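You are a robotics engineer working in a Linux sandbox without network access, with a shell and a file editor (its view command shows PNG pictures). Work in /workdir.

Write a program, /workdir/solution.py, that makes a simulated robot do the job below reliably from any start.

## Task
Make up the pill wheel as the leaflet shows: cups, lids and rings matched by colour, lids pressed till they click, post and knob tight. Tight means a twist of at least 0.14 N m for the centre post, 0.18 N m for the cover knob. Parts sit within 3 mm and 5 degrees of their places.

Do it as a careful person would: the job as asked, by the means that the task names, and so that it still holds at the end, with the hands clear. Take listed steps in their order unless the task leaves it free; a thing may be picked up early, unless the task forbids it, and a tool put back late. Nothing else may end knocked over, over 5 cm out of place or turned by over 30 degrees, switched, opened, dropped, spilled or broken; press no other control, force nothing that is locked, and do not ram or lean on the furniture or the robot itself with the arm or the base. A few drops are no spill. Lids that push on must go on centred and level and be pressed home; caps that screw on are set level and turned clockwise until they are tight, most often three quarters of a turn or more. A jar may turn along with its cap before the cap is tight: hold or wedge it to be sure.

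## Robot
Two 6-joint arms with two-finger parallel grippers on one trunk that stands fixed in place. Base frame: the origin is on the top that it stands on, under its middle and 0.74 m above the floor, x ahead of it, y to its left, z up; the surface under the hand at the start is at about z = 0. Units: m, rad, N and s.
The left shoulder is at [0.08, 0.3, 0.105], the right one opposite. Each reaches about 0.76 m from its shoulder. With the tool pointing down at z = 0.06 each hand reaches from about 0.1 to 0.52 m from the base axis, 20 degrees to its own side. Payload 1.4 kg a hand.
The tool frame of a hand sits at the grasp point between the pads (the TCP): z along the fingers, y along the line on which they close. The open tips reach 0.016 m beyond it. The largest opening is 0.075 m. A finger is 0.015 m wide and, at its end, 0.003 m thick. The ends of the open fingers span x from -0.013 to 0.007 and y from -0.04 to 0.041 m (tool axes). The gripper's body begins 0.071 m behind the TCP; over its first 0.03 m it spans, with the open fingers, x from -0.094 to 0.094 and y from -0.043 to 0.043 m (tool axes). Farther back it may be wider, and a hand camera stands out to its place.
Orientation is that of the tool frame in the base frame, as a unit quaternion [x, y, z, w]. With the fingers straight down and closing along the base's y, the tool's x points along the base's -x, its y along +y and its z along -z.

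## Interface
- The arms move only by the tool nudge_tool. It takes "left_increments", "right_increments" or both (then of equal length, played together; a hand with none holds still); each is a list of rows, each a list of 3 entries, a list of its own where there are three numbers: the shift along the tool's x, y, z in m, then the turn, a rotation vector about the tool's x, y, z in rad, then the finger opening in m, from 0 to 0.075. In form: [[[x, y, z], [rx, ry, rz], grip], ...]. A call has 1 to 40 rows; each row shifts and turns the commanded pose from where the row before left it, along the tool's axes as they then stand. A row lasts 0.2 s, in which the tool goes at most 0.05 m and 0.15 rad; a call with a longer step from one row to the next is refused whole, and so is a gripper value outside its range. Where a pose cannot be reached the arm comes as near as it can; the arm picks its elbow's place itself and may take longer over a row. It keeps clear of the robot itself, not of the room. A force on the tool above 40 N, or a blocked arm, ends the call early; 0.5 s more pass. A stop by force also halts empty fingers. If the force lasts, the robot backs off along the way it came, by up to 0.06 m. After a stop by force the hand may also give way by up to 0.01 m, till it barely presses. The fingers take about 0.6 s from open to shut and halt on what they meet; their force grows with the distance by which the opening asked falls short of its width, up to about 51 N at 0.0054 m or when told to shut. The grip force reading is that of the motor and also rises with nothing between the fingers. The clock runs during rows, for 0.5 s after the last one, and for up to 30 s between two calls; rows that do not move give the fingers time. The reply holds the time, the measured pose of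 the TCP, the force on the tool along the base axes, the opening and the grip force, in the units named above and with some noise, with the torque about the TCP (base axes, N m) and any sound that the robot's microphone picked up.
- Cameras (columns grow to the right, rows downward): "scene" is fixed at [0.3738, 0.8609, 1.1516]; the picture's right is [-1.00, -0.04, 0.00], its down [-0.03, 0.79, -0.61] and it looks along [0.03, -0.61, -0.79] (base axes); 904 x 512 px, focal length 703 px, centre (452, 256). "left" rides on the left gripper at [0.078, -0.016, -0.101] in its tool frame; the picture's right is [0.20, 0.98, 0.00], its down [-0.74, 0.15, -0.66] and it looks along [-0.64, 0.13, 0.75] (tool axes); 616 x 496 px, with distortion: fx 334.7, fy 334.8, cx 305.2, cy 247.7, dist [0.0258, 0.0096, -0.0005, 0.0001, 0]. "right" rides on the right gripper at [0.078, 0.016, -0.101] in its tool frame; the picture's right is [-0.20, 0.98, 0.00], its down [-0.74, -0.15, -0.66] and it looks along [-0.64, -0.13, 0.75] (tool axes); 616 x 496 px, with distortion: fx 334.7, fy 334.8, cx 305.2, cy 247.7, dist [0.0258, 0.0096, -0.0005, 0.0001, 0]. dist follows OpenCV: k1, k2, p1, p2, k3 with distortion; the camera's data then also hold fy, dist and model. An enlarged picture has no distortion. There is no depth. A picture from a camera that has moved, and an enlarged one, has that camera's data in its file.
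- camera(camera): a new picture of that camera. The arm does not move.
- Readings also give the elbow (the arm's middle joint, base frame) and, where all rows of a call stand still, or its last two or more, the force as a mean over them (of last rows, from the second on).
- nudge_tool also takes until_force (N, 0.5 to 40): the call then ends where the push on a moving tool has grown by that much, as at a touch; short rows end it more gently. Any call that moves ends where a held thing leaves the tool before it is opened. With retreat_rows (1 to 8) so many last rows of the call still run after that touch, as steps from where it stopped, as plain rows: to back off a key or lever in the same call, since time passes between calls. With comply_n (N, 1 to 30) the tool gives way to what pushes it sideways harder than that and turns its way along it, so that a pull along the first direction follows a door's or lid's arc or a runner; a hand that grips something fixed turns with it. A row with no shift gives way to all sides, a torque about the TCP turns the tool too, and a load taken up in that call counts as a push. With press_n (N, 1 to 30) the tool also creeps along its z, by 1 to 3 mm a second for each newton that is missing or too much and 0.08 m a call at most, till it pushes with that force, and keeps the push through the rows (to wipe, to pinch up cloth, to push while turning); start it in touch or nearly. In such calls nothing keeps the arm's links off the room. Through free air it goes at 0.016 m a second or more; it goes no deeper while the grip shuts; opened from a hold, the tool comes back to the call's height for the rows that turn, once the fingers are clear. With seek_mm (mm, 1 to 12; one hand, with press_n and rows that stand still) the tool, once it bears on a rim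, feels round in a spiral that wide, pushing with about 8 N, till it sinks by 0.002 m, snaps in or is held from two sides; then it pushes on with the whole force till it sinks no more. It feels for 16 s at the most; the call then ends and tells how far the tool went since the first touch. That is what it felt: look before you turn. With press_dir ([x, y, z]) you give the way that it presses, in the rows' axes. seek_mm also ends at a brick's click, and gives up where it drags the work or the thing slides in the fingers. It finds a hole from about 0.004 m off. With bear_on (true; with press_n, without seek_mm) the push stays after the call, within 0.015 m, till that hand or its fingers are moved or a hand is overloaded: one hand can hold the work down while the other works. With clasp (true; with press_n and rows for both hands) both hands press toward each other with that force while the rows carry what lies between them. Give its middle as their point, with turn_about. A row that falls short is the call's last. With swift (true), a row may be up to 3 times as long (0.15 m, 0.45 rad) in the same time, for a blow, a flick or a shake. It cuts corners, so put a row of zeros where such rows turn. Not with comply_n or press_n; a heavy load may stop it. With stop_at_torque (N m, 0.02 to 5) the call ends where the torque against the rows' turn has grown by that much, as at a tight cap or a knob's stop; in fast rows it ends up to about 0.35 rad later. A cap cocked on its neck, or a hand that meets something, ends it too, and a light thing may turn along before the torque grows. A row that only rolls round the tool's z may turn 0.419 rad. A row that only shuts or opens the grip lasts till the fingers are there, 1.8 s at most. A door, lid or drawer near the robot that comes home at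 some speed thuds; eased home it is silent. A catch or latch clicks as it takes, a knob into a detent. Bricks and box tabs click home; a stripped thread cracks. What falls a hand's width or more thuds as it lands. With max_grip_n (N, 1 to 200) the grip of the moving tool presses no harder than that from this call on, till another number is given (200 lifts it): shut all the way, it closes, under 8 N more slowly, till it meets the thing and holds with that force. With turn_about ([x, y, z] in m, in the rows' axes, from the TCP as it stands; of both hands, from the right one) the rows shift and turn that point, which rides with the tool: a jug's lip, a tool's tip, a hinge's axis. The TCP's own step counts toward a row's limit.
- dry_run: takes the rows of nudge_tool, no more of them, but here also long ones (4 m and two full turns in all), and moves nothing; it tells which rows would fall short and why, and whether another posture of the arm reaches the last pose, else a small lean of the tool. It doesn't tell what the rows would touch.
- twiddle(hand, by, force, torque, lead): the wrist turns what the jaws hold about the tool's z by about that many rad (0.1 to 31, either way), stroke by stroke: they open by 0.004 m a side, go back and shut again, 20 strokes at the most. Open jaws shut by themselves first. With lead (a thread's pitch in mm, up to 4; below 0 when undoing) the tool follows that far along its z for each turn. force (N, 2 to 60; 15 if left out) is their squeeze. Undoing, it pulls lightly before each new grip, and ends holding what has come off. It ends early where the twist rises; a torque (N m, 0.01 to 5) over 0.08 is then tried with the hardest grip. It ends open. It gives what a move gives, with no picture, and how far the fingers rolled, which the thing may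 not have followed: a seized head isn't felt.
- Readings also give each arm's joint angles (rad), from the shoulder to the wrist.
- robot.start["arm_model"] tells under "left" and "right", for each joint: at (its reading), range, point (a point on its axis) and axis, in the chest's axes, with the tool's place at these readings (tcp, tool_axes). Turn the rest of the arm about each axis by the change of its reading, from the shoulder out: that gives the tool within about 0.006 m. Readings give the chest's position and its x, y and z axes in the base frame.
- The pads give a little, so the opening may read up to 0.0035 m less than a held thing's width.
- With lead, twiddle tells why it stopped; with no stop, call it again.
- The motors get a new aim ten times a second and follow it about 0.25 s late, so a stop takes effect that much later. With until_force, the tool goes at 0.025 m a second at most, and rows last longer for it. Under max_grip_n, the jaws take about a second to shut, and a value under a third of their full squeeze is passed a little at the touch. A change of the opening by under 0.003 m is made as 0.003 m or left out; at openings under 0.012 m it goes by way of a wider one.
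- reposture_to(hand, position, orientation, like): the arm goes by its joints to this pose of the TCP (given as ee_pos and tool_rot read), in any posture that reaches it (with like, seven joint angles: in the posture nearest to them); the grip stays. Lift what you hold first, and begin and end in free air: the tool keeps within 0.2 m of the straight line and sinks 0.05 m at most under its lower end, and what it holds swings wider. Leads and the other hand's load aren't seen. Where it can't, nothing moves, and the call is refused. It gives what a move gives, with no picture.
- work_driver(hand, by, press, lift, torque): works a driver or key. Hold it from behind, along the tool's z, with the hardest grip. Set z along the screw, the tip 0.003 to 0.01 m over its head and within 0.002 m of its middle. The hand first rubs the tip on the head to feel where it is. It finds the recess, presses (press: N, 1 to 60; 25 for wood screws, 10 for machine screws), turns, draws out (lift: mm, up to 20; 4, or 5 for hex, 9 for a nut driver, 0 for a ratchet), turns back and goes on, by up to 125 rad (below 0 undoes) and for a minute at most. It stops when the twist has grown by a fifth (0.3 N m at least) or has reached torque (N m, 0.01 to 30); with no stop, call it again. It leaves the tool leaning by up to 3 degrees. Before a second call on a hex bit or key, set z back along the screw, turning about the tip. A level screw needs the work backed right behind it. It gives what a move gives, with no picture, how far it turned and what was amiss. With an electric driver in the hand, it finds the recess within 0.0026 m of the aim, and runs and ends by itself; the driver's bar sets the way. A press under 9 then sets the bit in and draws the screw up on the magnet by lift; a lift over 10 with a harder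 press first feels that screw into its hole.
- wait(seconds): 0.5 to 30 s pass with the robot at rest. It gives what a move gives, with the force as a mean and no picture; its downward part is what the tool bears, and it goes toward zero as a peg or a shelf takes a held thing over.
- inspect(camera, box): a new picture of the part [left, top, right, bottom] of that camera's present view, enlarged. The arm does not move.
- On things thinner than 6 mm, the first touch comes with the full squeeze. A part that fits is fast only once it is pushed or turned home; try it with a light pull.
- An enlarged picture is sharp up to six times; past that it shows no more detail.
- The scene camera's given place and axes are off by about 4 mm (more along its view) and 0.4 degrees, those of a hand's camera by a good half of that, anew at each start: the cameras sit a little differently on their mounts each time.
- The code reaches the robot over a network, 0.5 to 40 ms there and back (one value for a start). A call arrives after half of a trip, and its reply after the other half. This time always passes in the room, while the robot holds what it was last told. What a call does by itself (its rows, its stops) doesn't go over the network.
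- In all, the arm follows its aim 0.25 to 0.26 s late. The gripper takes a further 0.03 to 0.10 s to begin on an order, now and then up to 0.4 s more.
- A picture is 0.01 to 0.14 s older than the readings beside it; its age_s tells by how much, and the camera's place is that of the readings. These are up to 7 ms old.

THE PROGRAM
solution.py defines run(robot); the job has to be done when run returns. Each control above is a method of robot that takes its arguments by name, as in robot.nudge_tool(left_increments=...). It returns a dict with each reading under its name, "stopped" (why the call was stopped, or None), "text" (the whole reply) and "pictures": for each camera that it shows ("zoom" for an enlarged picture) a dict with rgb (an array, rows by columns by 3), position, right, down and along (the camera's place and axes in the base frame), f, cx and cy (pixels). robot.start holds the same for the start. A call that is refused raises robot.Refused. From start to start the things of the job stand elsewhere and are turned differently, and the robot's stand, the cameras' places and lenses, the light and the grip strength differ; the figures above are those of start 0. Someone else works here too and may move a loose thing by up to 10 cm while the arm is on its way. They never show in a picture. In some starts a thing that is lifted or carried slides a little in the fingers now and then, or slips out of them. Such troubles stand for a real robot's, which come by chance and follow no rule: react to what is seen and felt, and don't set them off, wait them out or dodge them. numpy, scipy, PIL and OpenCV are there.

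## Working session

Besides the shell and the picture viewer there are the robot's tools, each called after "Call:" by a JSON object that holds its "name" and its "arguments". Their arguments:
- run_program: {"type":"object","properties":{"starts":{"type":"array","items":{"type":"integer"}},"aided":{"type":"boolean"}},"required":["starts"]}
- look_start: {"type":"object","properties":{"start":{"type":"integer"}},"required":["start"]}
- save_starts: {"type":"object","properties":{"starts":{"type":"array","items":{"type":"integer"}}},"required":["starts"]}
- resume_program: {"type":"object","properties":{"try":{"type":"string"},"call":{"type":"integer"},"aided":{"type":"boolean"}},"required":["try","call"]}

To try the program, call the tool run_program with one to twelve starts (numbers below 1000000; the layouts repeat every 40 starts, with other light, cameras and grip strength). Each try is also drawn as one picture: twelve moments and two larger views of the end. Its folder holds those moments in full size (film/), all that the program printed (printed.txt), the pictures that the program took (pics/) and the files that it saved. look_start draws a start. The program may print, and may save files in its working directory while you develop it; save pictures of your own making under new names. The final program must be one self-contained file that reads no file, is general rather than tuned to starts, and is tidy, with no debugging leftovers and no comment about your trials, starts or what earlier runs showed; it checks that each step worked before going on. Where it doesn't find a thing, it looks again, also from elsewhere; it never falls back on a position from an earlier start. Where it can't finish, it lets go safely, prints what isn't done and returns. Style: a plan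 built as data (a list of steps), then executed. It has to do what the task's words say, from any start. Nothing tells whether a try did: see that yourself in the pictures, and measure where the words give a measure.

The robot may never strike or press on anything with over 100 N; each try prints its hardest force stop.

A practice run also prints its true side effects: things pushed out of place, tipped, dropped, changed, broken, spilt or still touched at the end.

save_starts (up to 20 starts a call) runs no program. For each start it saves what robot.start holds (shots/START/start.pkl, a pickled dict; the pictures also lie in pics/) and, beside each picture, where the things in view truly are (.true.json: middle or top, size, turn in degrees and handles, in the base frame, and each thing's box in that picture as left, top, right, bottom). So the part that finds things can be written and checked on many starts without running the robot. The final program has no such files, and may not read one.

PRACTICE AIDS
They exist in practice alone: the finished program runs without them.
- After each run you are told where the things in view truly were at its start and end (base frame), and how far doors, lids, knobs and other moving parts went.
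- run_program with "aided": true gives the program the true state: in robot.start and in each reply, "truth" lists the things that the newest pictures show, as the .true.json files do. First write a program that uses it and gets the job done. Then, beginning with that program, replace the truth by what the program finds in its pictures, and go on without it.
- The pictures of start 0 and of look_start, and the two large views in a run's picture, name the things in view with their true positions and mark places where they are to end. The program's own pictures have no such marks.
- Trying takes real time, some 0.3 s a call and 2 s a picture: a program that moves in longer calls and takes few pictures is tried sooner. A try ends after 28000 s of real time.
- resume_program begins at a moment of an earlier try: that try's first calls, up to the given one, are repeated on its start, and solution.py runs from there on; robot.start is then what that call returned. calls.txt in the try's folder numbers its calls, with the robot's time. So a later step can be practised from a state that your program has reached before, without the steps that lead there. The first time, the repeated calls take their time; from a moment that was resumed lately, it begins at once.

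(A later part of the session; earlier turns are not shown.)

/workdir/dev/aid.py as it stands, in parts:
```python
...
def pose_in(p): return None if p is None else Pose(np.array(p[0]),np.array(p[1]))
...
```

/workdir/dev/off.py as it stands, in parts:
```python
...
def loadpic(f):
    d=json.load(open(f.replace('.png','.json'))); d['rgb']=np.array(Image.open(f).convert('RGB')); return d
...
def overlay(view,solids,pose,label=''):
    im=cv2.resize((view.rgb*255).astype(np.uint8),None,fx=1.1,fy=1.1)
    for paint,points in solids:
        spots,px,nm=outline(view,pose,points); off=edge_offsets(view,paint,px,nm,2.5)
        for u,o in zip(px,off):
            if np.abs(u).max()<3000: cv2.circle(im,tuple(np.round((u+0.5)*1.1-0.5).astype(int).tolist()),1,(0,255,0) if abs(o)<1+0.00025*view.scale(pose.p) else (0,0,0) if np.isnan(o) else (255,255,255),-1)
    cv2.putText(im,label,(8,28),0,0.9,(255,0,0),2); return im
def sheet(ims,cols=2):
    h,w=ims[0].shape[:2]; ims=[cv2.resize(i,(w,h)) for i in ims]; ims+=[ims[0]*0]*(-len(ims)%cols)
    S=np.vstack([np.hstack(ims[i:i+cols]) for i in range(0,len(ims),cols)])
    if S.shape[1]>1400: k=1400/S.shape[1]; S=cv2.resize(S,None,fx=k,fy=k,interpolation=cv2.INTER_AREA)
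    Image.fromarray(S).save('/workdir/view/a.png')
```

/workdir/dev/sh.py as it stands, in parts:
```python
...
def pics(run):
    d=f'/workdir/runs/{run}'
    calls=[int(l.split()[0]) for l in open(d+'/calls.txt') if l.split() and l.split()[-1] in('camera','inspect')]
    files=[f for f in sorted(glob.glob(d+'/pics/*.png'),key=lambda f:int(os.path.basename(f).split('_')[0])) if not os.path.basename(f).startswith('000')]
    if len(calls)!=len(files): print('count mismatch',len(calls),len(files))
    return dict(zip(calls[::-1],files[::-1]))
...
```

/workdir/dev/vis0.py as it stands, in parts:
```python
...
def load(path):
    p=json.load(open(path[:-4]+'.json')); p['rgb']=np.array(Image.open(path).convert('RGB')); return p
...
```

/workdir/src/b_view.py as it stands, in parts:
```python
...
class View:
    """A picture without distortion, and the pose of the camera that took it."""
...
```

Call:
{"name": "run_program", "arguments": {"starts": [1026,1023,1071,1074,1047,1022,10,16], "aided": true}}

```text
start 1026: the program ran to its end; ended at 1687 s after 1470 calls; force stops 0; side effects: none; picture: runs/034_start1026/film.png
truly, at the start (base frame, m): pill wheel base middle [0.36, 0.15, 0.013], turned -90.0 degrees; red pill cup middle [0.499, 0.253, 0.014], turned 26.0 degrees; orange pill cup middle [0.372, 0.319, 0.014], turned -17.0 degrees; yellow pill cup middle [0.384, 0.518, 0.014], turned -154.0 degrees; green pill cup middle [0.36, 0.585, 0.014], turned 38.0 degrees; blue pill cup middle [0.286, 0.288, 0.014], turned 176.0 degrees; purple pill cup middle [0.381, 0.405, 0.014], turned -9.0 degrees; pink pill cup middle [0.141, 0.391, 0.014], turned -77.0 degrees; clear cover middle [0.556, 0.454, 0.029], turned -45.0 degrees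; orange cup lid middle [0.339, -0.122, 0.006], turned -66.0 degrees; yellow cup lid middle [0.33, -0.037, 0.006], turned -11.0 degrees; green cup lid middle [0.375, -0.19, 0.006], turned 84.0 degrees; blue cup lid middle [0.323, -0.334, 0.006], turned 134.0 degrees; purple cup lid middle [0.26, -0.121, 0.006], turned -153.0 degrees; pink cup lid middle [0.412, -0.029, 0.006], turned -95.0 degrees; centre post middle [0.481, 0.034, 0.013], turned -107.0 degrees
truly, at the end (base frame, m): pill wheel base middle [0.364, 0.151, 0.013], turned -93.0 degrees; red pill cup middle [0.307, 0.155, 0.028], turned -72.0 degrees; orange pill cup middle [0.332, 0.199, 0.028], turned -16.0 degrees; yellow pill cup middle [0.381, 0.207, 0.028], turned 157.0 degrees; green pill cup middle [0.418, 0.174, 0.028], turned -21.0 degrees; blue pill cup middle [0.415, 0.123, 0.028], turned -172.0 degrees; pink pill cup middle [0.326, 0.108, 0.028], turned 145.0 degrees; clear cover middle [0.364, 0.15, 0.045], turned -2.0 degrees; red cup lid middle [0.307, 0.155, 0.042], turned -100.0 degrees; orange cup lid middle [0.332, 0.199, 0.042], turned -62.0 degrees; yellow cup lid middle [0.381, 0.207, 0.042], turned -11.0 degrees; green cup lid middle [0.418, 0.174, 0.042], turned 106.0 degrees; blue cup lid middle [0.415, 0.123, 0.042], turned -125.0 degrees; purple cup lid middle [0.374, 0.094, 0.042], turned 169.0 degrees; pink cup lid middle [0.326, 0.108, 0.042], turned -173.0 degrees; centre post middle [0.364, 0.151, 0.048], turned -138.0 degrees
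[ 276  185.8s]    MOVED centre post [0.481, 0.034, 0.013] [0.52, 0.093, 0.013] -107.0 141.0 90
set the post on: the post is not where it was
The pill wheel is made up.
cpu 140 calls 1470 time 1687.0

start 1023: the program ran to its end; ended at 1182 s after 1060 calls; force stops 0; side effects: none; picture: runs/034_start1023/film.png
truly, at the start (base frame, m): pill wheel base middle [0.344, 0.129, 0.013], turned -132.0 degrees; red pill cup middle [0.542, 0.122, 0.014], turned 61.0 degrees; orange pill cup middle [0.487, 0.218, 0.014], turned 89.0 degrees; yellow pill cup middle [0.668, 0.344, 0.014], turned -75.0 degrees; green pill cup middle [0.678, 0.444, 0.014], turned 34.0 degrees; blue pill cup middle [0.402, 0.343, 0.014], turned 58.0 degrees; purple pill cup middle [0.554, 0.312, 0.014], turned -69.0 degrees; pink pill cup middle [0.36, 0.399, 0.014], turned -11.0 degrees; clear cover middle [0.746, 0.156, 0.029], turned -94.0 degrees; red cup lid middle [0.144, -0.057, 0.006], turned 152.0 degrees; orange cup lid middle [0.214, -0.076, 0.006], turned -105.0 degrees; yellow cup lid middle [0.199, 0.007, 0.006], turned -137.0 degrees; green cup lid middle [0.205, -0.213, 0.006], turned 91.0 degrees; blue cup lid middle [0.1, -0.172, 0.006], turned -14.0 degrees; purple cup lid middle [0.142, 0.072, 0.006], turned 167.0 degrees; pink cup lid middle [0.295, -0.042, 0.006], turned -40.0 degrees
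truly, at the end (base frame, m): pill wheel base middle [0.342, 0.125, 0.013], turned -138.0 degrees; yellow pill cup middle [0.393, 0.153, 0.028], turned -102.0 degrees; green pill cup middle [0.396, 0.103, 0.028], turned -18.0 degrees; blue pill cup middle [0.358, 0.069, 0.028], turned 7.0 degrees; clear cover middle [0.474, 0.318, 0.029], turned -92.0 degrees; orange cup lid middle [0.352, 0.182, 0.042], turned -56.0 degrees; yellow cup lid middle [0.393, 0.153, 0.042], turned -128.0 degrees; green cup lid middle [0.396, 0.103, 0.042], turned 170.0 degrees; blue cup lid middle [0.358, 0.069, 0.042], turned -84.0 degrees; purple cup lid middle [0.309, 0.077, 0.042], turned -174.0 degrees; centre post middle [0.342, 0.125, 0.048], turned 47.0 degrees; cover knob middle [0.304, -0.117, 0.009], turned -34.0 degrees
[ 807  903.1s]    MOVED pink cup lid [0.295, -0.042, 0.006] [0.356, -0.06, 0.006] -40.0 -31.0 0
set the pink lid on: the pink lid is not where it was
put the cover on: the cover is not where it was
put the cover on: the cover is not where it was
put the cover on: the cover is not where it was
put the cover on: the cover is not where it was
put the cover on: the cover is not where it was
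Not done: put the cover on, set the knob on, screw the knob tight
cpu 107 calls 1060 time 1182.1

start 1071: the program ran to its end; ended at 1302 s after 1187 calls; force stops 0; side effects: none; picture: runs/034_start1071/film.png
truly, at the start (base frame, m): pill wheel base middle [0.43, 0.146, 0.013], turned -141.0 degrees; red pill cup middle [0.603, 0.189, 0.014], turned 111.0 degrees; orange pill cup middle [0.354, 0.306, 0.014], turned 128.0 degrees; yellow pill cup middle [0.674, 0.366, 0.014], turned -71.0 degrees; green pill cup middle [0.488, 0.464, 0.014], turned 114.0 degrees; blue pill cup middle [0.474, 0.324, 0.014], turned -142.0 degrees; purple pill cup middle [0.573, 0.247, 0.014], turned 29.0 degrees; pink pill cup middle [0.564, 0.347, 0.014], turned 90.0 degrees; clear cover middle [0.786, 0.137, 0.029], turned -47.0 degrees; orange cup lid middle [0.274, -0.099, 0.006], turned 54.0 degrees; yellow cup lid middle [0.258, 0.193, 0.006], turned 148.0 degrees; green cup lid middle [0.218, -0.171, 0.006], turned -156.0 degrees; blue cup lid middle [0.157, -0.2, 0.006], turned 79.0 degrees; purple cup lid middle [0.214, 0.078, 0.006], turned -78.0 degrees; pink cup lid middle [0.371, -0.121, 0.006], turned 153.0 degrees; centre post middle [0.547, 0.034, 0.013], turned -117.0 degrees
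truly, at the end (base frame, m): pill wheel base middle [0.432, 0.139, 0.013], turned -143.0 degrees; red pill cup middle [0.398, 0.185, 0.028], turned 100.0 degrees; orange pill cup middle [0.447, 0.195, 0.028], turned 119.0 degrees; yellow pill cup middle [0.486, 0.162, 0.028], turned -87.0 degrees; green pill cup middle [0.484, 0.112, 0.028], turned 144.0 degrees; blue pill cup middle [0.444, 0.082, 0.028], turned -139.0 degrees; purple pill cup middle [0.395, 0.094, 0.028], turned -20.0 degrees; pink pill cup middle [0.375, 0.14, 0.028], turned -40.0 degrees; clear cover middle [0.786, 0.137, 0.029], turned -47.0 degrees; red cup lid middle [0.398, 0.185, 0.042], turned -143.0 degrees; orange cup lid middle [0.447, 0.195, 0.042], turned 64.0 degrees; yellow cup lid middle [0.486, 0.162, 0.042], turned -142.0 degrees; green cup lid middle [0.484, 0.112, 0.042], turned 91.0 degrees; blue cup lid middle [0.444, 0.082, 0.042], turned 129.0 degrees; purple cup lid middle [0.395, 0.094, 0.042], turned -59.0 degrees; pink cup lid middle [0.375, 0.14, 0.042], turned -144.0 degrees
put the cover on: the cover is not where it was
put the cover on: the cover is not where it was
put the cover on: the fingers missed the cover
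put the cover on: the cover is not where it was
put the cover on: the cover is not where it was
Not done: put the cover on, set the knob on, screw the knob tight
cpu 135 calls 1187 time 1301.5

start 1074: the program ran to its end; ended at 1541 s after 1308 calls; force stops 0; side effects: none; picture: runs/034_start1074/film.png
truly, at the start (base frame, m): pill wheel base middle [0.267, 0.142, 0.013], turned 177.0 degrees; red pill cup middle [0.468, 0.311, 0.014], turned 109.0 degrees; orange pill cup middle [0.179, 0.334, 0.014], turned -178.0 degrees; yellow pill cup middle [0.474, 0.478, 0.014], turned 142.0 degrees; green pill cup middle [0.388, 0.567, 0.014], turned -57.0 degrees; blue pill cup middle [0.302, 0.323, 0.014], turned 176.0 degrees; purple pill cup middle [0.283, 0.384, 0.014], turned -153.0 degrees; pink pill cup middle [0.346, 0.384, 0.014], turned 2.0 degrees; clear cover middle [0.655, 0.354, 0.029], turned -103.0 degrees; red cup lid middle [0.405, -0.103, 0.006], turned -120.0 degrees; orange cup lid middle [0.363, -0.168, 0.006], turned -140.0 degrees; green cup lid middle [0.46, -0.268, 0.006], turned -34.0 degrees; blue cup lid middle [0.268, -0.185, 0.006], turned 150.0 degrees; purple cup lid middle [0.154, -0.053, 0.006], turned 55.0 degrees; pink cup lid middle [0.482, 0.013, 0.006], turned 103.0 degrees; centre post middle [0.449, 0.094, 0.013], turned -88.0 degrees
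truly, at the end (base frame, m): pill wheel base middle [0.269, 0.137, 0.013], turned -180.0 degrees; red pill cup middle [0.269, 0.195, 0.028], turned 88.0 degrees; orange pill cup middle [0.314, 0.173, 0.028], turned 87.0 degrees; yellow pill cup middle [0.325, 0.124, 0.028], turned 90.0 degrees; green pill cup middle [0.294, 0.085, 0.028], turned -134.0 degrees; purple pill cup middle [0.212, 0.124, 0.028], turned 141.0 degrees; pink pill cup middle [0.224, 0.173, 0.028], turned -41.0 degrees; clear cover middle [0.269, 0.137, 0.045], turned 151.0 degrees; red cup lid middle [0.269, 0.195, 0.042], turned -92.0 degrees; orange cup lid middle [0.314, 0.173, 0.042], turned -119.0 degrees; yellow cup lid middle [0.325, 0.124, 0.042], turned 118.0 degrees; green cup lid middle [0.294, 0.085, 0.042], turned -51.0 degrees; blue cup lid middle [0.243, 0.085, 0.042], turned 150.0 degrees; purple cup lid middle [0.212, 0.124, 0.042], turned 78.0 degrees; pink cup lid middle [0.224, 0.173, 0.042], turned 22.0 degrees; centre post middle [0.269, 0.137, 0.048], turned -87.0 degrees
[ 635  663.8s]    MOVED yellow cup lid [0.339, -0.077, 0.006] [0.4, -0.018, 0.006] 142.0 143.0 0
set the yellow lid on: the yellow lid is not where it was
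set the blue lid on: the hand does not get down to the blue lid
The pill wheel is made up.
cpu 112 calls 1308 time 1541.3

start 1047: the program ran to its end; ended at 1450 s after 1215 calls; force stops 0; side effects: none; picture: runs/034_start1047/film.png
truly, at the start (base frame, m): pill wheel base middle [0.41, 0.154, 0.013], turned -140.0 degrees; red pill cup middle [0.621, 0.115, 0.014], turned -140.0 degrees; orange pill cup middle [0.59, 0.211, 0.014], turned -31.0 degrees; yellow pill cup middle [0.699, 0.331, 0.014], turned 1.0 degrees; green pill cup middle [0.648, 0.371, 0.014], turned -101.0 degrees; blue pill cup middle [0.348, 0.39, 0.014], turned 97.0 degrees; purple pill cup middle [0.499, 0.282, 0.014], turned -74.0 degrees; pink pill cup middle [0.572, 0.405, 0.014], turned 101.0 degrees; clear cover middle [0.759, 0.179, 0.029], turned 31.0 degrees; red cup lid middle [0.17, -0.055, 0.006], turned -166.0 degrees; orange cup lid middle [0.261, -0.079, 0.006], turned -105.0 degrees; green cup lid middle [0.27, -0.17, 0.006], turned -162.0 degrees; blue cup lid middle [0.162, -0.152, 0.006], turned 12.0 degrees; purple cup lid middle [0.243, 0.06, 0.006], turned -127.0 degrees; pink cup lid middle [0.348, -0.104, 0.006], turned 99.0 degrees; centre post middle [0.462, -0.037, 0.013], turned 109.0 degrees
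truly, at the end (base frame, m): pill wheel base middle [0.406, 0.151, 0.013], turned -146.0 degrees; red pill cup middle [0.375, 0.199, 0.028], turned -121.0 degrees; orange pill cup middle [0.424, 0.206, 0.028], turned -57.0 degrees; yellow pill cup middle [0.461, 0.172, 0.028], turned -20.0 degrees; green pill cup middle [0.457, 0.122, 0.028], turned -127.0 degrees; purple pill cup middle [0.367, 0.109, 0.028], turned -103.0 degrees; pink pill cup middle [0.349, 0.155, 0.028], turned 104.0 degrees; clear cover middle [0.406, 0.151, 0.045], turned -35.0 degrees; red cup lid middle [0.375, 0.199, 0.042], turned -94.0 degrees; orange cup lid middle [0.424, 0.206, 0.042], turned -53.0 degrees; yellow cup lid middle [0.461, 0.172, 0.042], turned -140.0 degrees; green cup lid middle [0.457, 0.122, 0.042], turned -40.0 degrees; blue cup lid middle [0.415, 0.094, 0.042], turned 5.0 degrees; purple cup lid middle [0.367, 0.109, 0.042], turned -105.0 degrees; pink cup lid middle [0.349, 0.155, 0.042], turned 32.0 degrees; centre post middle [0.406, 0.151, 0.048], turned 108.0 degrees
[ 462  530.0s]    MOVED red pill cup [0.621, 0.115, 0.014] [0.556, 0.087, 0.014] -140.0 -141.0 0
[ 463  531.2s]    MOVED red pill cup [0.556, 0.087, 0.014] [0.529, 0.075, 0.014] -141.0 -144.0 0
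put the red cup in its ring: the fingers missed the red cup
put the red cup in its ring: the red cup is not where it was
The pill wheel is made up.
cpu 118 calls 1215 time 1450.3

start 1022: the program ran to its end; ended at 203 s after 202 calls; force stops 5, the hardest at 63 N; side effects: none; picture: runs/034_start1022/film.png
truly, at the start (base frame, m): pill wheel base middle [0.448, 0.19, 0.013], turned -134.0 degrees; red pill cup middle [0.566, 0.308, 0.014], turned -31.0 degrees; orange pill cup middle [0.565, 0.398, 0.014], turned -65.0 degrees; yellow pill cup middle [0.698, 0.412, 0.014], turned -44.0 degrees; green pill cup middle [0.605, 0.537, 0.014], turned -81.0 degrees; blue pill cup middle [0.352, 0.388, 0.014], turned -140.0 degrees; purple pill cup middle [0.623, 0.333, 0.014], turned -35.0 degrees; pink pill cup middle [0.507, 0.489, 0.014], turned -111.0 degrees; clear cover middle [0.751, 0.242, 0.029], turned -66.0 degrees; red cup lid middle [0.312, -0.037, 0.006], turned 149.0 degrees; orange cup lid middle [0.201, 0.009, 0.006], turned -145.0 degrees; yellow cup lid middle [0.28, 0.158, 0.006], turned -13.0 degrees; green cup lid middle [0.247, -0.126, 0.006], turned 141.0 degrees; blue cup lid middle [0.094, -0.121, 0.006], turned -152.0 degrees; purple cup lid middle [0.256, 0.049, 0.006], turned -154.0 degrees; pink cup lid middle [0.317, 0.086, 0.006], turned -146.0 degrees
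truly, at the end (base frame, m): pill wheel base middle [0.448, 0.19, 0.013], turned -134.0 degrees; red pill cup middle [0.566, 0.308, 0.014], turned -31.0 degrees; orange pill cup middle [0.565, 0.398, 0.014], turned -65.0 degrees; yellow pill cup middle [0.698, 0.412, 0.014], turned -44.0 degrees; green pill cup middle [0.605, 0.537, 0.014], turned -81.0 degrees; blue pill cup middle [0.352, 0.388, 0.014], turned -140.0 degrees; purple pill cup middle [0.623, 0.333, 0.014], turned -35.0 degrees; pink pill cup middle [0.507, 0.489, 0.014], turned -111.0 degrees; clear cover middle [0.751, 0.242, 0.029], turned -66.0 degrees; red cup lid middle [0.312, -0.037, 0.006], turned 149.0 degrees; orange cup lid middle [0.201, 0.009, 0.006], turned -145.0 degrees; yellow cup lid middle [0.28, 0.158, 0.006], turned -13.0 degrees; green cup lid middle [0.247, -0.126, 0.006], turned 141.0 degrees; blue cup lid middle [0.094, -0.121, 0.006], turned -152.0 degrees; purple cup lid middle [0.256, 0.049, 0.006], turned -154.0 degrees; pink cup lid middle [0.317, 0.086, 0.006], turned -146.0 degrees
set the post on: the left arm stopped in row 3 (left hand): the force on the tool passed its limit at 63 N (the readings are from after the stop); the commanded pose is now the measured one
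set the post on: the left arm stopped in row 2 (left hand): the force on the tool passed its limit at 43 N (the readings are from after the stop); the commanded pose is now the measured one
set the post on: the left arm stopped in row 2 (left hand): the force on the tool passed its limit at 46 N (the readings are from after the stop); the commanded pose is now the measured one
set the post on: the left arm stopped in row 2 (left hand): the force on the tool passed its limit at 48 N (the readings are from after the stop); the commanded pose is now the measured one
set the post on: the left arm stopped in row 2 (left hand): the force on the tool passed its limit at 48 N (the readings are from after the stop); the commanded pose is now the measured one
Not done: set the post on, screw the post tight, put the blue cup in its ring, put the pink cup in its ring, put the red cup in its ring, put the orange cup in its ring, put the purple cup in its ring, put the green cup in its ring, put the yellow cup in its ring, set the yellow lid on, press the yellow lid home, set the purple lid on, press the purple lid home, set the orange lid on, press the orange lid home, set the pink lid on, press the pink lid home, set the red lid on, press the red lid home, set the blue lid on, press the blue lid home, set the green lid on, press the green lid home, put the cover on, set the knob on, screw the knob tight
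cpu 31 calls 202 time 202.6

start 10: the program ran to its end; ended at 1452 s after 1183 calls; force stops 0; side effects: none; picture: runs/034_start10/film.png
truly, at the start (base frame, m): pill wheel base middle [0.263, 0.285, 0.013], turned 85.0 degrees; red pill cup middle [0.387, 0.478, 0.014], turned 25.0 degrees; orange pill cup middle [0.109, 0.423, 0.014], turned -39.0 degrees; yellow pill cup middle [0.306, 0.591, 0.014], turned -106.0 degrees; green pill cup middle [0.351, 0.69, 0.014], turned 120.0 degrees; blue pill cup middle [0.208, 0.467, 0.014], turned 24.0 degrees; pink pill cup middle [0.191, 0.571, 0.014], turned -71.0 degrees; clear cover middle [0.565, 0.52, 0.029], turned 16.0 degrees; red cup lid middle [0.22, 0.012, 0.006], turned -89.0 degrees; orange cup lid middle [0.329, 0.049, 0.006], turned -43.0 degrees; yellow cup lid middle [0.289, 0.133, 0.006], turned -97.0 degrees; green cup lid middle [0.32, -0.045, 0.006], turned -142.0 degrees; blue cup lid middle [0.148, -0.017, 0.006], turned 179.0 degrees; purple cup lid middle [0.222, 0.103, 0.006], turned -101.0 degrees; pink cup lid middle [0.353, 0.114, 0.006], turned -110.0 degrees; centre post middle [0.443, 0.248, 0.013], turned -41.0 degrees
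truly, at the end (base frame, m): pill wheel base middle [0.266, 0.282, 0.013], turned 88.0 degrees; red pill cup middle [0.325, 0.279, 0.028], turned -10.0 degrees; orange pill cup middle [0.301, 0.235, 0.028], turned -141.0 degrees; yellow pill cup middle [0.252, 0.227, 0.028], turned -172.0 degrees; green pill cup middle [0.214, 0.259, 0.028], turned -72.0 degrees; blue pill cup middle [0.216, 0.31, 0.028], turned 8.0 degrees; purple pill cup middle [0.257, 0.339, 0.028], turned -121.0 degrees; pink pill cup middle [0.305, 0.326, 0.028], turned -127.0 degrees; clear cover middle [0.266, 0.281, 0.045], turned 20.0 degrees; red cup lid middle [0.325, 0.279, 0.042], turned -44.0 degrees; orange cup lid middle [0.301, 0.235, 0.042], turned -18.0 degrees; yellow cup lid middle [0.252, 0.227, 0.042], turned -82.0 degrees; green cup lid middle [0.214, 0.259, 0.042], turned -48.0 degrees; blue cup lid middle [0.216, 0.31, 0.042], turned -145.0 degrees; purple cup lid middle [0.257, 0.339, 0.042], turned -36.0 degrees; pink cup lid middle [0.305, 0.326, 0.042], turned -66.0 degrees
set the post on: the hand does not get down to the post
put the orange cup in its ring: the orange cup does not go into its place
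The pill wheel is made up.
cpu 129 calls 1183 time 1452.0

start 16: the program ran to its end; ended at 1272 s after 1046 calls; force stops 0; side effects: none; picture: runs/034_start16/film.png
truly, at the start (base frame, m): pill wheel base middle [0.302, 0.26, 0.013], turned -89.0 degrees; red pill cup middle [0.223, 0.398, 0.014], turned -94.0 degrees; orange pill cup middle [0.163, 0.493, 0.014], turned -148.0 degrees; yellow pill cup middle [0.377, 0.57, 0.014], turned 132.0 degrees; green pill cup middle [0.208, 0.666, 0.014], turned -156.0 degrees; blue pill cup middle [0.366, 0.42, 0.014], turned 4.0 degrees; purple pill cup middle [0.307, 0.416, 0.014], turned 26.0 degrees; pink pill cup middle [0.309, 0.481, 0.014], turned -123.0 degrees; clear cover middle [0.542, 0.507, 0.029], turned -173.0 degrees; red cup lid middle [0.199, 0.07, 0.006], turned 100.0 degrees; orange cup lid middle [0.472, -0.048, 0.006], turned -32.0 degrees; yellow cup lid middle [0.254, 0.115, 0.006], turned 1.0 degrees; green cup lid middle [0.386, -0.007, 0.006], turned 14.0 degrees; blue cup lid middle [0.302, -0.188, 0.006], turned 177.0 degrees; purple cup lid middle [0.266, 0.005, 0.006], turned 113.0 degrees; pink cup lid middle [0.391, 0.08, 0.006], turned 53.0 degrees
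truly, at the end (base frame, m): pill wheel base middle [0.302, 0.259, 0.013], turned -84.0 degrees; red pill cup middle [0.244, 0.252, 0.028], turned -142.0 degrees; orange pill cup middle [0.261, 0.3, 0.028], turned 155.0 degrees; yellow pill cup middle [0.309, 0.316, 0.028], turned 85.0 degrees; green pill cup middle [0.351, 0.289, 0.028], turned 136.0 degrees; blue pill cup middle [0.357, 0.239, 0.028], turned -23.0 degrees; purple pill cup middle [0.321, 0.204, 0.028], turned -11.0 degrees; pink pill cup middle [0.271, 0.21, 0.028], turned 179.0 degrees; clear cover middle [0.303, 0.259, 0.045], turned 148.0 degrees; red cup lid middle [0.244, 0.252, 0.042], turned 154.0 degrees; orange cup lid middle [0.261, 0.3, 0.042], turned -18.0 degrees; yellow cup lid middle [0.309, 0.316, 0.042], turned 54.0 degrees; green cup lid middle [0.351, 0.289, 0.042], turned 95.0 degrees; blue cup lid middle [0.357, 0.239, 0.042], turned -101.0 degrees; purple cup lid middle [0.321, 0.204, 0.042], turned 145.0 degrees; pink cup lid middle [0.271, 0.21, 0.042], turned 65.0 degrees
The pill wheel is made up.
cpu 90 calls 1046 time 1271.9
```

```bash
cd /workdir; cat > dev/tr.sh <<'E'
#!/bin/bash
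# tr.sh run pattern before after
grep -v "^      \|stops so far" /workdir/runs/$1/trace.txt | grep -m${5:-1} -B$3 -A$4 "$2" | cut -c1-210
E
chmod +x dev/tr.sh; dev/tr.sh 034_start1022 "place post" 0 14; echo; dev/tr.sh 034_start1023 "place cover" 0 16; echo; dev/tr.sh 034_start1071 "place cover" 0 30
```

```text
[ 119  108.0s] place post
[ 120  108.0s]  examine_post
[ 127  130.0s]    -> post: off [  3.9  -13.89  -0.35] tilt 90/90 124.46234344449897 124.0
[ 128  130.0s]  take left post (5.3139 0.7500 0.0000)
[ 131  132.7s]     -> pin post shift [1.5  0.54 0.38] share 0.84 hollow 0.74
[ 137  138.4s]     -> lower gap 10 res 0.69 [[4,-1,2],[-1,0,-1],[0,-1,1],[1,-1,1],[0,0,-1],[0,0,1]]
[ 140  141.7s]    -> post: off [  5.43 -13.33   0.03] tilt 90/90 open 0.0251 seen [0.89 0.05 0.9 ]
[ 140  141.7s]  set_down left P[0. 0. 0.]t0
[ 144  148.8s]     -> hold bad
[ 145  150.0s]    stopped: stopped in row 3 (left hand): the force on the tool passed its limit at 63 N (the readings are from after the stop); the commanded pose is now the measured one
set the post on: the left arm stopped in row 3 (left hand): the force on the tool passed its limit at 63 N (the readings are from after the stop); the commanded pose is now the measured one
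[ 145  150.0s] recover
[ 147  152.3s]  set_down left P[0. 0. 0.]t0
[ 155  157.9s]    stopped: stopped in row 2 (left hand): the force on the tool passed its limit at 43 N (the readings are from after the stop); the commanded pose is now the measured one
set the post on: the left arm stopped in row 2 (left hand): the force on the tool passed its limit at 43 N (the readings are from after the stop); the commanded pose is now the measured one

[ 975 1097.9s] place cover
[ 977 1097.9s]  take left cover (-0.1908 1.1300 0.0000)
[ 980 1102.5s]     -> pin cover shift [-11.56  -4.5    4.28] share 0.69 hollow 1.00
[ 983 1105.6s]     -> lower gap 10 res 0.23 [[3,-2,-1],[0,-2,-1],[0,0,1]]
[ 987 1109.7s]    -> cover: off [ 13.17   0.76 -11.1 ] tilt 0/0 open 0.0328 seen False
[ 987 1109.7s]  set_down left P[0. 0. 0.]t0
[ 996 1120.5s]  take left cover (5.6380 0.0000 0.0000)
[ 999 1123.9s]     -> pin cover shift [ 1.92 -3.54  2.64] share 0.27 hollow 1.07
put the cover on: the cover is not where it was
[ 999 1123.9s] recover
[ 999 1123.9s]  find_all None
[ 999 1123.9s]   search [0.48 0.32 0.  ]
[1008 1130.1s]    -> missing []
[1008 1130.1s] place cover
[1010 1130.1s]  take left cover (5.6412 0.0000 0.0000)
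[1013 1136.4s]     -> pin cover shift [ 4.44 -4.46  1.81] share 0.28 hollow 1.04
put the cover on: the cover is not where it was

[1138 1264.1s] place cover
[1141 1264.1s]  take left cover (-0.2369 1.1900 0.0040)
[1144 1269.5s]     -> pin cover shift [-14.99   2.07   2.11] share 0.42 hollow 1.01
put the cover on: the cover is not where it was
[1144 1269.5s] recover
[1144 1269.5s]  find_all None
[1144 1269.5s]   search [ 0.74  0.13 -0.  ]
[1146 1269.5s]    -> missing []
[1146 1269.5s] place cover
[1149 1269.5s]  take left cover (-0.2370 1.1900 0.0040)
[1152 1272.4s]     -> pin cover shift [-20.77  -0.4    0.47] share 0.41 hollow 1.06
put the cover on: the cover is not where it was
[1152 1272.4s] recover
[1153 1273.4s]  find_all None
[1153 1273.4s]   search [ 0.74  0.13 -0.  ]
[1155 1273.4s]    -> missing []
[1155 1273.4s] place cover
[1158 1273.4s]  take left cover (-0.2368 1.1900 0.0040)
[1161 1275.8s]     -> pin cover shift [-24.36   0.3    1.41] share 0.52 hollow 1.01
[1167 1281.6s]     -> lower gap 10 res 0.26 [[-7,-2,-1],[1,1,0],[8,1,2],[5,0,2],[-2,1,0],[-1,-1,-1]]
put the cover on: the fingers missed the cover
[1168 1284.7s] recover
[1170 1287.4s] place cover
[1173 1287.4s]  take left cover (-0.0624 1.2200 0.0070)
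[1176 1289.8s]     -> pin cover shift [-16.91   1.47   1.82] share 0.33 hollow 1.03
put the cover on: the cover is not where it was
[1176 1289.8s] recover
[1176 1289.8s]  find_all None
[1176 1289.8s]   search [ 0.74  0.13 -0.  ]
[1178 1289.8s]    -> missing []
[1178 1289.8s] place cover
```

```bash
cd /workdir && cat >> dev/off.py <<'E'
def fits(run): return pickle.load(open(f'/workdir/runs/{run}/fits.pkl','rb'))
def view_for(P,f):
    v=View(loadpic(P[f['n']]),*f['gains']); v.pose=pose_in(f['cam']); return v
E
cat > dev/ov.py <<'E'
exec(open('/workdir/dev/off.py').read())
ims=[]
for a in sys.argv[2:]:
    run,_,ns=a.partition(':'); P=pics(run); F=fits(run)
    for n in map(int,ns.split(',')):
        f=[f for f in F if f['n']==n]
        if f: f=max(f,key=lambda f:f['share']); ims.append(overlay(view_for(P,f),f['solids'],pose_in(f['pose']),'%s:%d %.2f'%(run[9:],n,f['share'])))
        else: ims.append(overlay(View(loadpic(P[n])),[],None,'%s:%d'%(run[9:],n)))
sheet(ims,int(sys.argv[1]))
E
python dev/ov.py 3 034_start1022:139,144 034_start1023:980,999,1013 034_start1071:1144,1152,1161,1176
```

```text
(no output)
```

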